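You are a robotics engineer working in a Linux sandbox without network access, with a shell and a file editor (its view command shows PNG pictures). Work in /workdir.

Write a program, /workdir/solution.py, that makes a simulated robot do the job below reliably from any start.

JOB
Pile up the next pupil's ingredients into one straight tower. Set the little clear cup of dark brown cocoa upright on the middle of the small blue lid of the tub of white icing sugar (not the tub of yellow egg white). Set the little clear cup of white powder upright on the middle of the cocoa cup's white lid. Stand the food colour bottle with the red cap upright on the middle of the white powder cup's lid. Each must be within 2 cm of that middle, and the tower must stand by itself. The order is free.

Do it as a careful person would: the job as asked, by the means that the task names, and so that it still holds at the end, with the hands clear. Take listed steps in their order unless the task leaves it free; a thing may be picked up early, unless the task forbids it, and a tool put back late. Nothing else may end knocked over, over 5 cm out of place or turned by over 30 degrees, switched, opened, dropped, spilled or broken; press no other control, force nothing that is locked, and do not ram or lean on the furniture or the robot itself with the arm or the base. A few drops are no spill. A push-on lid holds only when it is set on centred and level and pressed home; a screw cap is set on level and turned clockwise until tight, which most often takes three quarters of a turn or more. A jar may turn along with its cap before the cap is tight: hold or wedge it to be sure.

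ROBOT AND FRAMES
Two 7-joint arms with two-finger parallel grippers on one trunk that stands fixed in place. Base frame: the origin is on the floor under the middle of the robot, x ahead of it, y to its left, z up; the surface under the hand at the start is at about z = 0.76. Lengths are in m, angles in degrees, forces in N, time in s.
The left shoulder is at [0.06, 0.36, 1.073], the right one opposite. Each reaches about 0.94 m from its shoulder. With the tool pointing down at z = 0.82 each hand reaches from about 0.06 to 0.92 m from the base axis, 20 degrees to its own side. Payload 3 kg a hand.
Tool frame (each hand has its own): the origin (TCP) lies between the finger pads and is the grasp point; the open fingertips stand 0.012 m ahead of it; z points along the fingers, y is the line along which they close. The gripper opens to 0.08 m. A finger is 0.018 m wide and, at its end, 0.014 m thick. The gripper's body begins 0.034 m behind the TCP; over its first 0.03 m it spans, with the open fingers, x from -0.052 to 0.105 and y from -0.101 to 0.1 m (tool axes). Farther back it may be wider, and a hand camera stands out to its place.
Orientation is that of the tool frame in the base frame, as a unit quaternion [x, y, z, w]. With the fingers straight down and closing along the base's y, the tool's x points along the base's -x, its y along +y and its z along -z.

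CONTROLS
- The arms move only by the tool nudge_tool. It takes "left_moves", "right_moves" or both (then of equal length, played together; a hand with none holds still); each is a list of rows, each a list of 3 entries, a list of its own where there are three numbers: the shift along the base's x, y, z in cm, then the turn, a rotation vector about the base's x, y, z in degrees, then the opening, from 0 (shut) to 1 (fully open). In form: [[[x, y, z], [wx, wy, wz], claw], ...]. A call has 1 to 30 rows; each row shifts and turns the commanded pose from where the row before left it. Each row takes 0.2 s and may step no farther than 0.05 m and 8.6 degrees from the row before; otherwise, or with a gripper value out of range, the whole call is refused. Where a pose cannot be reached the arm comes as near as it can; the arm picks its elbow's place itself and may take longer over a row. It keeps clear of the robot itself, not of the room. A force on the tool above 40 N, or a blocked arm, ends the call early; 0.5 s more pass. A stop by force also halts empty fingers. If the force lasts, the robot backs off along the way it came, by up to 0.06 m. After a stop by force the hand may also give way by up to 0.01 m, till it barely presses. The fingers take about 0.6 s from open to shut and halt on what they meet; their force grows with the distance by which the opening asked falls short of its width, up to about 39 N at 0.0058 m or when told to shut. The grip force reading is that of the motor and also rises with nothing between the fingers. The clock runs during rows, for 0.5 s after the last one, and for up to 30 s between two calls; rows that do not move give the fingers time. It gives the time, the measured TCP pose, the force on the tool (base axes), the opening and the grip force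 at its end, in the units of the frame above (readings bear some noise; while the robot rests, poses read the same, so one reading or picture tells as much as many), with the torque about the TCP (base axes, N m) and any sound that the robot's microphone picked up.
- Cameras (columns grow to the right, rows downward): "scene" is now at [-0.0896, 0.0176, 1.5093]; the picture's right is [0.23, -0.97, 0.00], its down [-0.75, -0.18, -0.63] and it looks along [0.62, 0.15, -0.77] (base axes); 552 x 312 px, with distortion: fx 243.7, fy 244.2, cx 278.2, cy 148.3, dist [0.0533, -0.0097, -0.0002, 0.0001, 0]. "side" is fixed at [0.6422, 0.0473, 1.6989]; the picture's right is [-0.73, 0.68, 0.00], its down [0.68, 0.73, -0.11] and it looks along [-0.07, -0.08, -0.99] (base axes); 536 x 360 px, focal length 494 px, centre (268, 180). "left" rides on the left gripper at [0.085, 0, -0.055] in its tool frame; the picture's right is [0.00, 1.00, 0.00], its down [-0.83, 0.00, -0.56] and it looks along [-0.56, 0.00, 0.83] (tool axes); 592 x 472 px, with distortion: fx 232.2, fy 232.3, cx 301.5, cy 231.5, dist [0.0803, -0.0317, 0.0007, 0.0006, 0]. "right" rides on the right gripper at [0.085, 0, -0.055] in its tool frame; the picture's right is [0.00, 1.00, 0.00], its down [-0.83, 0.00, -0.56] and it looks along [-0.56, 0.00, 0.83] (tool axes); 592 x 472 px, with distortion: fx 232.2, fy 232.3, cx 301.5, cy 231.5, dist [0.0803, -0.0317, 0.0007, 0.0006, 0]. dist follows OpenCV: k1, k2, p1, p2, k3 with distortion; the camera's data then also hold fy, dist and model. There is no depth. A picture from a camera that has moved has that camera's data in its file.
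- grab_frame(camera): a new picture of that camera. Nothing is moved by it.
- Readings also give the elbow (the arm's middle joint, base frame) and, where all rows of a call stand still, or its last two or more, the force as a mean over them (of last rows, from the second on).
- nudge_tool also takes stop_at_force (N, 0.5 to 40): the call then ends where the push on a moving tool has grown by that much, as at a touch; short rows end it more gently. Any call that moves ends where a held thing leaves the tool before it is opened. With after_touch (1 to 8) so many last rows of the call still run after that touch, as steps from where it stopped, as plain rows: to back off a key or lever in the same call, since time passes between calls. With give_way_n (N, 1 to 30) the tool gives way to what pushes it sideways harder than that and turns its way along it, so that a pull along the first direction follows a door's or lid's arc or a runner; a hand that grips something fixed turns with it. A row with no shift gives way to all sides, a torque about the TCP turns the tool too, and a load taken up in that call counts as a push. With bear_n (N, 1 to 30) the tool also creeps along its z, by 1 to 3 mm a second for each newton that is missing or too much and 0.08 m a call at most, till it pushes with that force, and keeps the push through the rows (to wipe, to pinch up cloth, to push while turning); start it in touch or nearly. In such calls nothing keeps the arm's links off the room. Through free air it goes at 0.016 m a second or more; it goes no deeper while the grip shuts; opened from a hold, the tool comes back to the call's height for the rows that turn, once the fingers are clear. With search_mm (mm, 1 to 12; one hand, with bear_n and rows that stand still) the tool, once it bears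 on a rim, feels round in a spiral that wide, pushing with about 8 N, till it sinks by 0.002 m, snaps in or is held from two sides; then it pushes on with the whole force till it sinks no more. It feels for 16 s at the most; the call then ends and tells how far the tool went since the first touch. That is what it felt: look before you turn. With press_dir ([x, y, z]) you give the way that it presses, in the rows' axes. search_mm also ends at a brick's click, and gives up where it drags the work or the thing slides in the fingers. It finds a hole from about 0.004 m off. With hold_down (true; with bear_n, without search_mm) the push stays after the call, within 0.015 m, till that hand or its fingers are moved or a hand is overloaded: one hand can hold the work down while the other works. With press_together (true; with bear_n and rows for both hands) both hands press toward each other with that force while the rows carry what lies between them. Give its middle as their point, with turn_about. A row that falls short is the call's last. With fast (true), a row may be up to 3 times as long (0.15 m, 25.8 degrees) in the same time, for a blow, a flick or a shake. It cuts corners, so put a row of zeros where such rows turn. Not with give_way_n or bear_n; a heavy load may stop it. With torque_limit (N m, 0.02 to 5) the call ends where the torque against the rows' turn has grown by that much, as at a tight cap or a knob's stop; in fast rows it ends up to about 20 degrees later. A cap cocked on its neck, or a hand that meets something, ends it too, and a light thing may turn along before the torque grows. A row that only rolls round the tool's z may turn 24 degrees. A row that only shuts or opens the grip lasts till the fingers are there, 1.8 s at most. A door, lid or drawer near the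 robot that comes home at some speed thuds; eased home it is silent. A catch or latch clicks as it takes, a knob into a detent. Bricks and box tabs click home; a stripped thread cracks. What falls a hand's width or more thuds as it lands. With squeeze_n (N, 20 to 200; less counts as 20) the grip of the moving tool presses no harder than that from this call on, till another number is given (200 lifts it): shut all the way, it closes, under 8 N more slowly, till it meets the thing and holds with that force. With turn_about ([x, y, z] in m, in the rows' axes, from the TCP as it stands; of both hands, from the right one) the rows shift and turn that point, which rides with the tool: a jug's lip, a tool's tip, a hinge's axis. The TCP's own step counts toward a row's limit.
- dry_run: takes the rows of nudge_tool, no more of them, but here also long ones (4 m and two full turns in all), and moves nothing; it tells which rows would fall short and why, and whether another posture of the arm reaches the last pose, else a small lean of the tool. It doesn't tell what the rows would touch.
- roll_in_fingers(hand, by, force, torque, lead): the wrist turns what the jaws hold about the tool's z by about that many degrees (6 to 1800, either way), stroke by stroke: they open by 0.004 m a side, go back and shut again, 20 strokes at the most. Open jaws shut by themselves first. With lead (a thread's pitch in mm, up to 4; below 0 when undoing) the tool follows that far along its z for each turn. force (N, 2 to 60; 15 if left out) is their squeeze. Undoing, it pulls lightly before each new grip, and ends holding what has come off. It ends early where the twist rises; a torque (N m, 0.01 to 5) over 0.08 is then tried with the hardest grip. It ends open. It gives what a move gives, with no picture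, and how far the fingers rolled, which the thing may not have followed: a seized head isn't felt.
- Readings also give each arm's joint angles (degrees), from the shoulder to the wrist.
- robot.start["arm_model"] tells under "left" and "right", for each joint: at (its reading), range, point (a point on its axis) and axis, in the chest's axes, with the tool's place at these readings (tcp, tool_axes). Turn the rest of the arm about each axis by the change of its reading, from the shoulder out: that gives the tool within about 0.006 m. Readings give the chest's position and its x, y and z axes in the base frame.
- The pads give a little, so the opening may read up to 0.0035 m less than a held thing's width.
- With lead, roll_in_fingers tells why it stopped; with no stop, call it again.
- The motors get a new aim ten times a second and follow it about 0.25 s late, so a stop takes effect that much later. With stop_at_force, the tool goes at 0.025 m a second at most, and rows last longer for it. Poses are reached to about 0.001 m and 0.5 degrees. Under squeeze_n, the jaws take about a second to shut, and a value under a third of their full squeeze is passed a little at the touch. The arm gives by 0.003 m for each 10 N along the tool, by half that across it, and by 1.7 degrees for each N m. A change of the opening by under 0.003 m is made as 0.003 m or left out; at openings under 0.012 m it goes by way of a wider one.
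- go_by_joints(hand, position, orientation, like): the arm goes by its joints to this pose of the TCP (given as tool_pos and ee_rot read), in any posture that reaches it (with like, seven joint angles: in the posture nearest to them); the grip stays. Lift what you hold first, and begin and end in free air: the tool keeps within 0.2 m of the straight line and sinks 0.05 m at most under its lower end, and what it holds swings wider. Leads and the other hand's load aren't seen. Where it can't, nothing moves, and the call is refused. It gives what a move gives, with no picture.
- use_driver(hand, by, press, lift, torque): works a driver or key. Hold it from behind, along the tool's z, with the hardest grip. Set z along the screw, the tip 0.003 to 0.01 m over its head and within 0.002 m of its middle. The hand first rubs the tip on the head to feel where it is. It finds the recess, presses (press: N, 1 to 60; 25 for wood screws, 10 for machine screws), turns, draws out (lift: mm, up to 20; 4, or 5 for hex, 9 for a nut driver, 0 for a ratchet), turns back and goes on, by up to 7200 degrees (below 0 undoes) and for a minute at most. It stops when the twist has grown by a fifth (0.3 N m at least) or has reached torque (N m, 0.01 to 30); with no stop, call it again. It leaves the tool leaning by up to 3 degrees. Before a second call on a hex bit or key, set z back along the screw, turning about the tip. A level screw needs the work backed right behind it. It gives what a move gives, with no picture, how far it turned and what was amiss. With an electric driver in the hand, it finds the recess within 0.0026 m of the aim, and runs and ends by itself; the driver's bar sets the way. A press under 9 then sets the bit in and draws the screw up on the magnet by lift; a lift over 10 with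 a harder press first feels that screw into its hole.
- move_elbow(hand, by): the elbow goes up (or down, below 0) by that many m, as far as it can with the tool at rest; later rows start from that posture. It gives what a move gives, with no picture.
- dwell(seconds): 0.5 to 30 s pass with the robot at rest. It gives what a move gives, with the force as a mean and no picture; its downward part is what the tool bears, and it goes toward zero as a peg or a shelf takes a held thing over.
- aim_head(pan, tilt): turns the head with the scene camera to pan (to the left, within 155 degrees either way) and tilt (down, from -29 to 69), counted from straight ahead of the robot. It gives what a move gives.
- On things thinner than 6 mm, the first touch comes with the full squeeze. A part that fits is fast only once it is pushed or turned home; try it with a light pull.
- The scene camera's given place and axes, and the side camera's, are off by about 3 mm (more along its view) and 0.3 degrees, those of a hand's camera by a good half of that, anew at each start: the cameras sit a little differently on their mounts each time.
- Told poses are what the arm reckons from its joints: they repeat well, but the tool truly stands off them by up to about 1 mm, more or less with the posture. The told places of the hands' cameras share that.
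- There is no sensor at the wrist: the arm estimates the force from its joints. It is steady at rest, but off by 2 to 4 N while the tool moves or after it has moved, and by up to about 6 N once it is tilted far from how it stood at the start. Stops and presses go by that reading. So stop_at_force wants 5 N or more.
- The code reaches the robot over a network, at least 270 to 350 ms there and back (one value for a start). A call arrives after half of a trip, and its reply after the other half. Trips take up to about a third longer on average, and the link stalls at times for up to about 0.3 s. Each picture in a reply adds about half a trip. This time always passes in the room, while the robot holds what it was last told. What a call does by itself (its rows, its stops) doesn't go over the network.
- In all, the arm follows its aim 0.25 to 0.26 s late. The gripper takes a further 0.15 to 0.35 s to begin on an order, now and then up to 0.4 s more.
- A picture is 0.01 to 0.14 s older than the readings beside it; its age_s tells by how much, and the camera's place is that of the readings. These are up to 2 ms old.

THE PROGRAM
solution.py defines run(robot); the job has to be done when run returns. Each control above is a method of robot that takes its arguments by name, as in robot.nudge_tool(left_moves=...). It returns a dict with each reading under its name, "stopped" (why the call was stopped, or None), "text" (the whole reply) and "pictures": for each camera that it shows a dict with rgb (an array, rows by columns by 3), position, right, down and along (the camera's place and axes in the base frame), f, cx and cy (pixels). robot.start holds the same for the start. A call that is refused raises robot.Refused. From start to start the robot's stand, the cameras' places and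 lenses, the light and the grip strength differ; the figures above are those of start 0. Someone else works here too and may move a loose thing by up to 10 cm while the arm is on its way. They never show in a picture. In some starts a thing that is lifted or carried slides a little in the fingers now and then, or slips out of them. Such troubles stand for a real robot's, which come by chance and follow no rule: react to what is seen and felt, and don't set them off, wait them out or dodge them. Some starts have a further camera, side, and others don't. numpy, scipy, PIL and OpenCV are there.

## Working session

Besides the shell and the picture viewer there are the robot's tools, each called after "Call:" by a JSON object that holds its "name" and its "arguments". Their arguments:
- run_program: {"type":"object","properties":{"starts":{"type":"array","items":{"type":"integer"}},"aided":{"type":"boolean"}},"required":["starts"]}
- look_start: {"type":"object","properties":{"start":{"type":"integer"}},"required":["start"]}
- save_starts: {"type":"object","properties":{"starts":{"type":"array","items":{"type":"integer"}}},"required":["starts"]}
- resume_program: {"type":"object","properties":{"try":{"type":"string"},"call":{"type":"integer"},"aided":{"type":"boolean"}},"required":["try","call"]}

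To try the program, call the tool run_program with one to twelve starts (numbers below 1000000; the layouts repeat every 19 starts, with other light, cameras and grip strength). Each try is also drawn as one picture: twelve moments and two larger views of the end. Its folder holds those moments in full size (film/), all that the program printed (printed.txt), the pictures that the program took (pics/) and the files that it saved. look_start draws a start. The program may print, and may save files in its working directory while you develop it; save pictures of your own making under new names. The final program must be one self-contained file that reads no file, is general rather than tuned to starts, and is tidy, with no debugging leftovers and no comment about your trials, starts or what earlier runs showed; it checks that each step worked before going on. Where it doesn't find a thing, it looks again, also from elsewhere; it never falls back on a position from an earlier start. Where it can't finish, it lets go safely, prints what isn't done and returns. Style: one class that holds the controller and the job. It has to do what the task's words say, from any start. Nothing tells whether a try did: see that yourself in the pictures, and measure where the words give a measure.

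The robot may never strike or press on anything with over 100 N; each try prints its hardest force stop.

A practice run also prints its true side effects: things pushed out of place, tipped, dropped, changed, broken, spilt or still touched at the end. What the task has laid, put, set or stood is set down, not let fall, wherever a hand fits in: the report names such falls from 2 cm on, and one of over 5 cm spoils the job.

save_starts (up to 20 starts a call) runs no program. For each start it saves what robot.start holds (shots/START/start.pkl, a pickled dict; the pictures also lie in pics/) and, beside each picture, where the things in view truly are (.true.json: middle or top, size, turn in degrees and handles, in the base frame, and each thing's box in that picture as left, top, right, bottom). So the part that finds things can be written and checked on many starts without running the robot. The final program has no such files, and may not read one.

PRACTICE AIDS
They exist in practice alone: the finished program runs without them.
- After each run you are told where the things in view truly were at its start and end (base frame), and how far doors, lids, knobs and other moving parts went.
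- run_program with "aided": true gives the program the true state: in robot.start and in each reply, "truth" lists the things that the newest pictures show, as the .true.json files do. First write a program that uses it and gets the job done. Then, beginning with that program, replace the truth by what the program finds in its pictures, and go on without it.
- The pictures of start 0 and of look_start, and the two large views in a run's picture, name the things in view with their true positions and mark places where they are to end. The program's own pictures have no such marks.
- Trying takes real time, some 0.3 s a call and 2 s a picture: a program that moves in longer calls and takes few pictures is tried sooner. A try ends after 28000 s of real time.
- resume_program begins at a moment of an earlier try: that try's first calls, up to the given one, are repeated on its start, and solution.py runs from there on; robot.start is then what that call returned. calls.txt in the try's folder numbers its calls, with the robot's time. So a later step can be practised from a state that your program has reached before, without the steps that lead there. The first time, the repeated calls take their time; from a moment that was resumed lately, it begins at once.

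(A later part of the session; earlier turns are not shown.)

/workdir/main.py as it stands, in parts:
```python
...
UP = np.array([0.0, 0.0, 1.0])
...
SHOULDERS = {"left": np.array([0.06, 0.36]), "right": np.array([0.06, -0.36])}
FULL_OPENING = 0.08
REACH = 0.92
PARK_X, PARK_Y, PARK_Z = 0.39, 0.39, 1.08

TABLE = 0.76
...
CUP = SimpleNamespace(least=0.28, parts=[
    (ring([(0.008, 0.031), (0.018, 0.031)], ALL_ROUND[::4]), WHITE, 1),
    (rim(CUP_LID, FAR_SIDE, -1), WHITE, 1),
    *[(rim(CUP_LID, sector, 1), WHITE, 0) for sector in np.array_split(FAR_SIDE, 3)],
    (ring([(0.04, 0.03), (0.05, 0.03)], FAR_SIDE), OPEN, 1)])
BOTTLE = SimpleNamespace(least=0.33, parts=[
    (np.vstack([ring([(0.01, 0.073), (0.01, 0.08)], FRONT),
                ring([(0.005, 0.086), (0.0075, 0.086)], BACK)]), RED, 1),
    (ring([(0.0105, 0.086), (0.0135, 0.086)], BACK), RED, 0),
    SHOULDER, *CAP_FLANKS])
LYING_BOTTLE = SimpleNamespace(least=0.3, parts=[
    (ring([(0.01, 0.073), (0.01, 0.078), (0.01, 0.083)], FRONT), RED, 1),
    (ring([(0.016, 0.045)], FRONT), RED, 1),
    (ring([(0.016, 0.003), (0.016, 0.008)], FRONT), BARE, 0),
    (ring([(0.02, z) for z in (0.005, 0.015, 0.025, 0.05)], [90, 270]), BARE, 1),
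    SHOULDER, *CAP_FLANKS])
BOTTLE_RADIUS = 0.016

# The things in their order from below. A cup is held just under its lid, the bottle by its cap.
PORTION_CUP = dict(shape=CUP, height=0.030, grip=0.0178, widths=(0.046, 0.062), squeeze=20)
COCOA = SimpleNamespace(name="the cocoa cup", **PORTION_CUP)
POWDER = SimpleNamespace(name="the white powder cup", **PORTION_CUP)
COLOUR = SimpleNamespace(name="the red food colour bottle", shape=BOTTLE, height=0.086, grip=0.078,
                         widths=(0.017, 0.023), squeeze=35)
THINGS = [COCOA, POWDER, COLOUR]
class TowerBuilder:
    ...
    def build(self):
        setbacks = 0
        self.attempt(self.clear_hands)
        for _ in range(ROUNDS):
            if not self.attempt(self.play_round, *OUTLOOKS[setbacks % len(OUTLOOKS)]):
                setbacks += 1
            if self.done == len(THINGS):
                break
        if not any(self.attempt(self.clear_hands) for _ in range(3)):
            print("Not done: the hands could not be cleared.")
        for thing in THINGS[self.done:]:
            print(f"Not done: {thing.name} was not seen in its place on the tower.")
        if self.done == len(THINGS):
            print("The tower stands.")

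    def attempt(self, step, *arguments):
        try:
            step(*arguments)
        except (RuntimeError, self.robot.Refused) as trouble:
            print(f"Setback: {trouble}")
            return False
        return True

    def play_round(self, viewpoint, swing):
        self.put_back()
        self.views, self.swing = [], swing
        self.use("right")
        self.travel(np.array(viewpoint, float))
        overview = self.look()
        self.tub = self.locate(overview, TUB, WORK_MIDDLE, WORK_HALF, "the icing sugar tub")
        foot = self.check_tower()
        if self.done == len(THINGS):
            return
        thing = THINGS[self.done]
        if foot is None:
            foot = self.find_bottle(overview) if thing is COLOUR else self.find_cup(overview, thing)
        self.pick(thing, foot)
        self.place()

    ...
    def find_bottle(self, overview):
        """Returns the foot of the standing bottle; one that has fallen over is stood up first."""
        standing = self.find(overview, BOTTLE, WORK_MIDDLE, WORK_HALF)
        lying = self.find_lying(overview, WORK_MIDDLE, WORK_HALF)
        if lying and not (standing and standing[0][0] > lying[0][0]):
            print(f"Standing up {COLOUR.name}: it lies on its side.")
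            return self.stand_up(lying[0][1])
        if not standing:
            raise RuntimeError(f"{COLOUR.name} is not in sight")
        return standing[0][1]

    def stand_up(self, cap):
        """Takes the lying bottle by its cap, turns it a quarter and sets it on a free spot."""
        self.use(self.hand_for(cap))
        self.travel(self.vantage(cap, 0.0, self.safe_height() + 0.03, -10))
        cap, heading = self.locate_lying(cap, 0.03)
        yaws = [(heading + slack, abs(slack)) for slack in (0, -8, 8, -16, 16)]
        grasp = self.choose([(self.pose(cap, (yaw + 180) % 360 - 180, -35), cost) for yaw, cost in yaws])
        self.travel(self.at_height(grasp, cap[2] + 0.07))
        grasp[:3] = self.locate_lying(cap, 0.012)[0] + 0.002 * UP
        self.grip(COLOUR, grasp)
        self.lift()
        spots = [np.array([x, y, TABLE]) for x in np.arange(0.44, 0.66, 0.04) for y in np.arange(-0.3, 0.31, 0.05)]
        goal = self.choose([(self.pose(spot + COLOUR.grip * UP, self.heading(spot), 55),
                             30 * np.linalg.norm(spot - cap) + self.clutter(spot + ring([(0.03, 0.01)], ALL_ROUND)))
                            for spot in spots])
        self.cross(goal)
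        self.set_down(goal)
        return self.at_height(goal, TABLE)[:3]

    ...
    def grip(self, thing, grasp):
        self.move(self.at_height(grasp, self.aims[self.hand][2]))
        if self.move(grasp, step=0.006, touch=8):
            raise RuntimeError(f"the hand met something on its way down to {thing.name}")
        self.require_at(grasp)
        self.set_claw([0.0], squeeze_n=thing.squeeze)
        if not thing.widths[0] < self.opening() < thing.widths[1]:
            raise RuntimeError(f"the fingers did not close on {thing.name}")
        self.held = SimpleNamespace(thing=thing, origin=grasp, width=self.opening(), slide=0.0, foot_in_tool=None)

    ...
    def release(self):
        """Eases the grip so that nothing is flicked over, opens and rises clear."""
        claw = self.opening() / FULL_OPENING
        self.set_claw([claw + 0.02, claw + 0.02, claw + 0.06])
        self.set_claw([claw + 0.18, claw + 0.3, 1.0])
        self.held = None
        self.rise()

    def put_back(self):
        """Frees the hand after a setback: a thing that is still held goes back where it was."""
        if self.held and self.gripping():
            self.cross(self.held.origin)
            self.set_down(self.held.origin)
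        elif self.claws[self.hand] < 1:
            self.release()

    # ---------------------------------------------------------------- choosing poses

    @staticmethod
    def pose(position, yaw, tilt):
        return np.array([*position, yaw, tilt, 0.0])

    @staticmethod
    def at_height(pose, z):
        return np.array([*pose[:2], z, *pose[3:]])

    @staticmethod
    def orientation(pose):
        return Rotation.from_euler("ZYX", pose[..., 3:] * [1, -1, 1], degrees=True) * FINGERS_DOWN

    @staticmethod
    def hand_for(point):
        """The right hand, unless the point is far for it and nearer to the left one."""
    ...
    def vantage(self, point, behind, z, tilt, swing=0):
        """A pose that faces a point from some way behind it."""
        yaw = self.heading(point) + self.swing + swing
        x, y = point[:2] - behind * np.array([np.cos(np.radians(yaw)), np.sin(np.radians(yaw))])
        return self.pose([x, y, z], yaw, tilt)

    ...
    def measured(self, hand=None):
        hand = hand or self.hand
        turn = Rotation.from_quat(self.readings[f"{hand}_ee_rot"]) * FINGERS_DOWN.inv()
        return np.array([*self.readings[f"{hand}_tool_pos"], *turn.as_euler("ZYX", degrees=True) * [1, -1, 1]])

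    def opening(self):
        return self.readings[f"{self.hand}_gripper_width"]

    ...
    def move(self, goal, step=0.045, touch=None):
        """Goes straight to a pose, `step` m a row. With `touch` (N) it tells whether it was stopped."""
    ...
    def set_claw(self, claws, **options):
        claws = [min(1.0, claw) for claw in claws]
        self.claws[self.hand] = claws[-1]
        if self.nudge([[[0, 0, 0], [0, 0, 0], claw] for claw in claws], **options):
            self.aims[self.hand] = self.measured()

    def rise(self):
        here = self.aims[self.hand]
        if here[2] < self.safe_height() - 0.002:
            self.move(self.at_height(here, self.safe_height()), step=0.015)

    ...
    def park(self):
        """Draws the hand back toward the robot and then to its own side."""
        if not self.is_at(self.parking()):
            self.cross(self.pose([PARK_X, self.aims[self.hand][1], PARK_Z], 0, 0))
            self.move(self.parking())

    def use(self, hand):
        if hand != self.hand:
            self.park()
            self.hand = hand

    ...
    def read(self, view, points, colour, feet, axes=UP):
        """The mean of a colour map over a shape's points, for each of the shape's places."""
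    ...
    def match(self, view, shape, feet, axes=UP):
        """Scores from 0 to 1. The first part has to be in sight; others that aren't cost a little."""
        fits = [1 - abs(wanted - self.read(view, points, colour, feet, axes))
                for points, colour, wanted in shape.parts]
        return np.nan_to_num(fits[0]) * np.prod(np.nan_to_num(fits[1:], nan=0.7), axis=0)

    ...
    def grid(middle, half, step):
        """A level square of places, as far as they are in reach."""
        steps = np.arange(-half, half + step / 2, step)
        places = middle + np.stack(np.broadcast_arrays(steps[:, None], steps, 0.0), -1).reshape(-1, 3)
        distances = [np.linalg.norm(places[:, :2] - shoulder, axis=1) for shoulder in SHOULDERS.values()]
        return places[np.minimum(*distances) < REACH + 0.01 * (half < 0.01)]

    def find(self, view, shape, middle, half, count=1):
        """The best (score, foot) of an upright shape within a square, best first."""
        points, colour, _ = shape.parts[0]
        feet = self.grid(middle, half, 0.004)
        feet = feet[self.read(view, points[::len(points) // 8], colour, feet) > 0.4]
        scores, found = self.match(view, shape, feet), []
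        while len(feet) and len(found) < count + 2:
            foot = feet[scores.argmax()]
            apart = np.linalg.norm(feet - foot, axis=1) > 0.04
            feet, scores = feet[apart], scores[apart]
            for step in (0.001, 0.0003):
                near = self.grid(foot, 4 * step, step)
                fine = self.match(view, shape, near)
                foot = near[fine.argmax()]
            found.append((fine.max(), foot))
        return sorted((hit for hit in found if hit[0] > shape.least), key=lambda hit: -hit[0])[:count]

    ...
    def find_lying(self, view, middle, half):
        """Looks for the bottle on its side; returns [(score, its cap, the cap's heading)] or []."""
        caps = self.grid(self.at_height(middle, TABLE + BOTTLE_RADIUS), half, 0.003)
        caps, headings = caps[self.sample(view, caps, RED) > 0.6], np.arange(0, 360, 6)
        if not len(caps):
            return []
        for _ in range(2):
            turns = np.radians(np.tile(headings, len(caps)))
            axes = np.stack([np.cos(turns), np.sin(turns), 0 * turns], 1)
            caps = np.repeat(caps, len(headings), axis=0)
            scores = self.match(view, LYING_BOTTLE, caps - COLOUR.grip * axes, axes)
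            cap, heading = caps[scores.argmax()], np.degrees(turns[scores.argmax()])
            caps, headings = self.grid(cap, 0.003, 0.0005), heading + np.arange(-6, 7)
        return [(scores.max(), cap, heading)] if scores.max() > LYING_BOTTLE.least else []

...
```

Call:
{"name": "run_program", "arguments": {"starts": [200,202,203], "aided": true}}

```text
start 200: the program ran to its end; ended at 482 s after 245 calls; force stops 0; side effects: none; picture: runs/015_start200/film.png
truly, at the start (base frame, m): cocoa portion cup middle [0.8, 0.1, 0.774], turned -90.0 degrees; small blue lid middle [0.62, 0.05, 0.818], turned -90.0 degrees; cream of tartar portion cup middle [0.82, -0.05, 0.774], turned -90.0 degrees; white lid middle [0.8, 0.1, 0.789], turned -90.0 degrees; red food colour bottle middle [0.65, -0.12, 0.801], turned -90.0 degrees; white lid middle [0.82, -0.05, 0.789], turned -90.0 degrees; lid middle [0.65, -0.12, 0.838], turned -90.0 degrees; dial middle [0.72, -0.27, 0.808], turned to 0.0 degrees (shut 0.0, open 355.0); kitchen timer middle [0.72, -0.27, 0.777], turned -100.0 degrees; lid middle [0.84, -0.305, 0.838], turned -82.0 degrees; icing sugar tub middle [0.62, 0.05, 0.788], turned -90.0 degrees; green food colour bottle middle [0.84, -0.305, 0.801], turned -82.0 degrees; lid middle [0.9, -0.25, 0.838], turned -74.0 degrees; clamshell lid middle [0.734, 0.425, 1.026], turned to 180.0 degrees (shut 0.0, open 180.0); lid middle [0.9, -0.305, 0.838], turned -66.0 degrees; blue food colour bottle middle [0.9, -0.25, 0.801], turned -74.0 degrees
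truly, at the end (base frame, m): cocoa portion cup middle [0.8, 0.1, 0.774], turned -90.0 degrees; small blue lid middle [0.62, 0.05, 0.818], turned -90.0 degrees; cream of tartar portion cup middle [0.82, -0.05, 0.774], turned -90.0 degrees; white lid middle [0.8, 0.1, 0.789], turned -90.0 degrees; red food colour bottle middle [0.648, -0.117, 0.801], turned -120.0 degrees; white lid middle [0.82, -0.05, 0.789], turned -90.0 degrees; lid middle [0.648, -0.117, 0.838], turned -120.0 degrees; dial middle [0.72, -0.27, 0.808], turned to 0.0 degrees (shut 0.0, open 355.0); kitchen timer middle [0.72, -0.27, 0.777], turned -100.0 degrees; icing sugar tub middle [0.62, 0.05, 0.788], turned -90.0 degrees; lid middle [0.84, -0.305, 0.838], turned -82.0 degrees; green food colour bottle middle [0.84, -0.305, 0.801], turned -82.0 degrees; lid middle [0.9, -0.25, 0.838], turned -74.0 degrees; blue food colour bottle middle [0.9, -0.25, 0.801], turned -74.0 degrees; lid middle [0.9, -0.305, 0.838], turned -66.0 degrees; yellow food colour bottle middle [0.9, -0.305, 0.801], turned -66.0 degrees
truly, parts that move: dial turns from 0 (shut) to 355 (open) degrees: 0 at the start, 0 to 0 on the way, 0 at the end; clamshell lid turns from 0 (shut) to 180 (open) degrees: 180 at the start, 180 to 180 on the way, 180 at the end

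start 202: the program ran to its end; ended at 233 s after 120 calls; force stops 0; side effects: colour red tipped; picture: runs/015_start202/film.png
truly, at the start (base frame, m): cocoa portion cup middle [0.75, 0.05, 0.774], turned -90.0 degrees; small blue lid middle [0.57, 0.0, 0.818], turned -90.0 degrees; cream of tartar portion cup middle [0.77, -0.1, 0.774], turned -90.0 degrees; white lid middle [0.75, 0.05, 0.789], turned -90.0 degrees; red food colour bottle middle [0.6, -0.17, 0.801], turned -90.0 degrees; white lid middle [0.77, -0.1, 0.789], turned -90.0 degrees; clamshell lid middle [0.684, 0.375, 1.026], turned to 180.0 degrees (shut 0.0, open 180.0); paper gift bag middle [0.69, 0.381, 0.894]; piping template sheet middle [0.707, 0.384, 0.897], its own corners [[0.672, 0.467, 0.76], [0.739, 0.3, 0.76], [0.731, 0.297, 1.036], [0.663, 0.464, 1.036]], 15% lying open; dial middle [0.67, -0.32, 0.808], turned to 0.0 degrees (shut 0.0, open 355.0); lid middle [0.6, -0.17, 0.838], turned -90.0 degrees; kitchen timer middle [0.67, -0.32, 0.777], turned -100.0 degrees; lid middle [0.79, -0.355, 0.838], turned -82.0 degrees; paper gift bag middle [0.901, 0.341, 0.937]; piping template sheet middle [0.918, 0.343, 0.938], its own corners [[0.896, 0.43, 0.801], [0.939, 0.255, 0.801], [0.93, 0.253, 1.076], [0.886, 0.428, 1.076]], 15% lying open; green food colour bottle middle [0.79, -0.355, 0.801], turned -82.0 degrees
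truly, at the end (base frame, m): cocoa portion cup middle [0.75, 0.05, 0.774], turned -90.0 degrees; small blue lid middle [0.57, 0.0, 0.818], turned -90.0 degrees; cream of tartar portion cup middle [0.77, -0.1, 0.774], turned -90.0 degrees; white lid middle [0.75, 0.05, 0.789], turned -90.0 degrees; red food colour bottle middle [0.573, -0.197, 0.776], turned -9.0 degrees; white lid middle [0.77, -0.1, 0.789], turned -90.0 degrees; lid middle [0.567, -0.233, 0.776], turned -9.0 degrees; icing sugar tub middle [0.57, 0.0, 0.788], turned -90.0 degrees; dial middle [0.67, -0.32, 0.808], turned to 0.0 degrees (shut 0.0, open 355.0); kitchen timer middle [0.67, -0.32, 0.777], turned -100.0 degrees; lid middle [0.79, -0.355, 0.838], turned -82.0 degrees; green food colour bottle middle [0.79, -0.355, 0.801], turned -82.0 degrees; lid middle [0.85, -0.3, 0.838], turned -74.0 degrees; blue food colour bottle middle [0.85, -0.3, 0.801], turned -74.0 degrees; clamshell lid middle [0.684, 0.375, 1.026], turned to 180.0 degrees (shut 0.0, open 180.0); lid middle [0.85, -0.355, 0.838], turned -66.0 degrees
truly, parts that move: clamshell lid turns from 0 (shut) to 180 (open) degrees: 180 at the start, 180 to 180 on the way, 180 at the end; dial turns from 0 (shut) to 355 (open) degrees: 0 at the start, 0 to 0 on the way, 0 at the end; kitchen scale tare button slides from 0 (shut) to 2 (open) mm: -0 at the start, -0 to -0 on the way, -0 at the end

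start 203: the program ran to its end; ended at 482 s after 245 calls; force stops 0; side effects: none; picture: runs/015_start203/film.png
truly, at the start (base frame, m): cocoa portion cup middle [0.7, 0.1, 0.774], turned -90.0 degrees; small blue lid middle [0.52, 0.05, 0.818], turned -90.0 degrees; cream of tartar portion cup middle [0.72, -0.05, 0.774], turned -90.0 degrees; white lid middle [0.7, 0.1, 0.789], turned -90.0 degrees; red food colour bottle middle [0.55, -0.12, 0.801], turned -90.0 degrees; white lid middle [0.72, -0.05, 0.789], turned -90.0 degrees; dial middle [0.62, -0.27, 0.808], turned to 0.0 degrees (shut 0.0, open 355.0); lid middle [0.55, -0.12, 0.838], turned -90.0 degrees; lid middle [0.74, -0.305, 0.838], turned -82.0 degrees; kitchen timer middle [0.62, -0.27, 0.777], turned -100.0 degrees; lid middle [0.8, -0.25, 0.838], turned -74.0 degrees; green food colour bottle middle [0.74, -0.305, 0.801], turned -82.0 degrees; lid middle [0.8, -0.305, 0.838], turned -66.0 degrees; clamshell lid middle [0.633, 0.425, 1.026], turned to 180.0 degrees (shut 0.0, open 180.0); blue food colour bottle middle [0.8, -0.25, 0.801], turned -74.0 degrees; yellow food colour bottle middle [0.8, -0.305, 0.801], turned -66.0 degrees
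truly, at the end (base frame, m): cocoa portion cup middle [0.7, 0.1, 0.774], turned -90.0 degrees; small blue lid middle [0.52, 0.05, 0.818], turned -90.0 degrees; cream of tartar portion cup middle [0.72, -0.05, 0.774], turned -90.0 degrees; white lid middle [0.7, 0.1, 0.789], turned -90.0 degrees; red food colour bottle middle [0.551, -0.121, 0.801], turned -90.0 degrees; white lid middle [0.72, -0.05, 0.789], turned -90.0 degrees; lid middle [0.551, -0.121, 0.838], turned -90.0 degrees; dial middle [0.62, -0.27, 0.808], turned to 0.0 degrees (shut 0.0, open 355.0); kitchen timer middle [0.62, -0.27, 0.777], turned -100.0 degrees; icing sugar tub middle [0.52, 0.05, 0.788], turned -90.0 degrees; clamshell lid middle [0.633, 0.425, 1.026], turned to 180.0 degrees (shut 0.0, open 180.0); lid middle [0.74, -0.305, 0.838], turned -82.0 degrees; green food colour bottle middle [0.74, -0.305, 0.801], turned -82.0 degrees; lid middle [0.8, -0.25, 0.838], turned -74.0 degrees; blue food colour bottle middle [0.8, -0.25, 0.801], turned -74.0 degrees; lid middle [0.8, -0.305, 0.838], turned -66.0 degrees
truly, parts that move: dial turns from 0 (shut) to 355 (open) degrees: 0 at the start, 0 to 0 on the way, 0 at the end; clamshell lid turns from 0 (shut) to 180 (open) degrees: 180 at the start, 180 to 180 on the way, 180 at the end; kitchen scale tare button slides from 0 (shut) to 2 (open) mm: -0 at the start, -0 to -0 on the way, -0 at the end
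```

```bash
cd /workdir; cat runs/015_start*/trials.txt | awk '{k=$1" "$2; n[k]++; if ($11>0.0015||$11<-0.0015||$12>0.0015||$12<-0.0015||$9>0) {c[k]++; print}} END{for(k in n) print k, n[k], "cling", c[k]+0}' | sort; tail -4 runs/015_start202/trials.txt
```

```text
0 0.074 12 cling 0
0.003 0.074 12 cling 0
0.003 0.077 12 cling 0
0.003 0.078 0.0777 0.0189 0.0189 tilt 1 2 2 dy 0.0022 0.0305
0.003 0.078 0.0778 0.0189 0.0189 tilt 0 2 0 dy 0.0036 0.0028
0.003 0.078 0.0778 0.0192 0.0192 tilt 0 1 0 dy -0.0027 -0.0027
0.003 0.078 0.0779 0.0192 0.0189 tilt 0 2 0 dy -0.0027 -0.0022
0.003 0.078 0.078 0.0189 0.0189 tilt 0 0 0 dy -0.0022 -0.0309
0.003 0.078 0.078 0.019 0.019 tilt 0 2 0 dy 0.0036 0.0014
0.003 0.078 0.0781 0.0188 0.0188 tilt 0 1 0 dy -0.0022 -0.0022
0.003 0.078 0.0781 0.0189 0.0189 tilt 0 2 0 dy -0.0014 -0.0099
0.003 0.078 0.0781 0.0192 0.0192 tilt 1 4 3 dy -0.0007 -0.029
0.003 0.078 0.0782 0.0192 0.0189 tilt 0 3 0 dy -0.0022 -0.0008
0.003 0.078 0.0782 0.0192 0.019 tilt 0 0 1 dy -0.0014 -0.0302
0.003 0.078 25 cling 11
0.003 0.079 0.0786 0.0189 0.0189 tilt 0 4 0 dy 0.0036 0.0067
0.003 0.079 0.0808 0.0226 0.0218 tilt 19 90 90 dy -0.0213 -0.0213
0.003 0.079 13 cling 2
0 0.074 0.0751 0.0192 0.0192 tilt 0 0 0 dy -0.0008 -0.0008
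0.003 0.078 0.0778 0.0192 0.0192 tilt 0 1 0 dy -0.0027 -0.0027
0.003 0.078 0.0777 0.0189 0.0189 tilt 1 2 2 dy 0.0022 0.0305
0.003 0.079 0.0808 0.0226 0.0218 tilt 19 90 90 dy -0.0213 -0.0213
```

```bash
cd /workdir && cp main.py main_v1.py && python - <<'EOF'
s=open('main.py').read()
def rep(a,b,n=1):
    global s
    assert s.count(a)==n,(a,s.count(a))
    s=s.replace(a,b)
rep("FULL_OPENING = 0.08\n","FULL_OPENING = 0.08\nSQUEEZE = 20\n")
rep("BOTTLE_RADIUS = 0.016\n","BOTTLE_RADIUS, CAP_MIDDLE = 0.016, 0.078\n")
rep('''# The things in their order from below. A cup is held just under its lid, the bottle by its cap.
PORTION_CUP = dict(shape=CUP, height=0.030, grip=0.0178, widths=(0.046, 0.062), squeeze=20)''',
'''# The things in their order from below. A cup is held just under its lid. The bottle is held with
# the pads well over cap and neck, as their tips can wedge in the cap's lower edge.
PORTION_CUP = dict(shape=CUP, height=0.030, grip=0.0178, widths=(0.046, 0.062))''')
rep('''COLOUR = SimpleNamespace(name="the red food colour bottle", shape=BOTTLE, height=0.086, grip=0.078,
                         widths=(0.017, 0.023), squeeze=35)''','''COLOUR = SimpleNamespace(name="the red food colour bottle", shape=BOTTLE, height=0.086, grip=0.0745,
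                         widths=(0.017, 0.024))''')
rep("squeeze_n=thing.squeeze","squeeze_n=SQUEEZE")
rep('''        claw = self.opening() / FULL_OPENING
        self.set_claw([claw + 0.02, claw + 0.02, claw + 0.06])
        self.set_claw([claw + 0.18, claw + 0.3, 1.0])
        self.held = None
        self.rise()
''','''        claw = self.opening() / FULL_OPENING
        self.set_claw([claw + ease for ease in (0.02, 0.02, 0.06, 0.12, 0.2)])
        self.held = None
        self.move(self.at_height(self.aims[self.hand], self.measured()[2] + 0.003))
        self.set_claw([1.0])
        self.rise()
''')
rep('"""Eases the grip so that nothing is flicked over, opens and rises clear."""','"""Eases the grip, lifts the fingertips over the rim of the lid below, opens and rises."""')
rep("self.pose(spot + COLOUR.grip * UP, self.heading(spot), 55)","self.pose(spot + CAP_MIDDLE * UP, self.heading(spot), 55)")
rep("caps - COLOUR.grip * axes","caps - CAP_MIDDLE * axes")
rep("return self.stand_up(lying[0][1])","return self.stand_up(*lying[0][1:])")
rep("def stand_up(self, cap):","def stand_up(self, cap, heading):")
rep('''        self.use(self.hand_for(cap))
''','''        self.use(self.hand_for(cap + 0.1 * self.direction(heading)))
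''')
rep('''    @staticmethod
    def hand_for(point):''','''    @staticmethod
    def direction(heading):
        angle = np.radians(heading)
        return np.stack([np.cos(angle), np.sin(angle), 0 * angle], -1)

    @staticmethod
    def hand_for(point):''')
rep('''        x, y = point[:2] - behind * np.array([np.cos(np.radians(yaw)), np.sin(np.radians(yaw))])
        return self.pose([x, y, z], yaw, tilt)''','''        return self.at_height(self.pose(point - behind * self.direction(yaw), yaw, tilt), z)''')
rep('''            turns = np.radians(np.tile(headings, len(caps)))
            axes = np.stack([np.cos(turns), np.sin(turns), 0 * turns], 1)
            caps = np.repeat(caps, len(headings), axis=0)
            scores = self.match(view, LYING_BOTTLE, caps - CAP_MIDDLE * axes, axes)
            cap, heading = caps[scores.argmax()], np.degrees(turns[scores.argmax()])
''','''            caps, headings = np.repeat(caps, len(headings), axis=0), np.tile(headings, len(caps))
            axes = self.direction(headings)
            scores = self.match(view, LYING_BOTTLE, caps - CAP_MIDDLE * axes, axes)
            cap, heading = caps[scores.argmax()], headings[scores.argmax()]
''')
rep('''        """A level square of places, as far as they are in reach."""
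        steps = np.arange(-half, half + step / 2, step)
        places = middle + np.stack(np.broadcast_arrays(steps[:, None], steps, 0.0), -1).reshape(-1, 3)
        distances = [np.linalg.norm(places[:, :2] - shoulder, axis=1) for shoulder in SHOULDERS.values()]
        return places[np.minimum(*distances) < REACH + 0.01 * (half < 0.01)]
''','''        """A level square of places."""
        steps = np.arange(-half, half + step / 2, step)
        return middle + np.stack(np.broadcast_arrays(steps[:, None], steps, 0.0), -1).reshape(-1, 3)

    @staticmethod
    def in_reach(places):
        distances = [np.linalg.norm(places[:, :2] - point, axis=1) for point in SHOULDERS.values()]
        return places[np.minimum(*distances) < REACH]
''')
rep("feet = self.grid(middle, half, 0.004)","feet = self.in_reach(self.grid(middle, half, 0.004))")
rep("caps = self.grid(self.at_height(middle, TABLE + BOTTLE_RADIUS), half, 0.003)","caps = self.in_reach(self.grid(self.at_height(middle, TABLE + BOTTLE_RADIUS), half, 0.003))")
rep('''        if not any(self.attempt(self.clear_hands) for _ in range(3)):
            print("Not done: the hands could not be cleared.")
''','''        if not any(self.attempt(self.put_back) for _ in range(2)):
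            self.attempt(self.let_go)
        if not any(self.attempt(self.clear_hands) for _ in range(2)):
            print("Not done: the hands could not be cleared.")
''')
rep('''        self.put_back()
        for self.hand in sorted(SHOULDERS, key=lambda hand: hand != self.hand):
            self.park()
''','''        self.use("left" if self.hand == "right" else "right")
        self.park()
''')
rep('''    # ---------------------------------------------------------------- choosing poses
''','''    def let_go(self):
        """Lowers the hand where it is till its load rests on something, and opens it."""
        if self.held:
            self.move(self.at_height(self.aims[self.hand], TABLE + self.held.thing.grip), 0.002, touch=8)
        self.release()

    # ---------------------------------------------------------------- choosing poses
''')
open('main.py','w').write(s)
EOF
cat main.py hook.py > solution.py && python -c "import solution"
```

```text
(no output)
```

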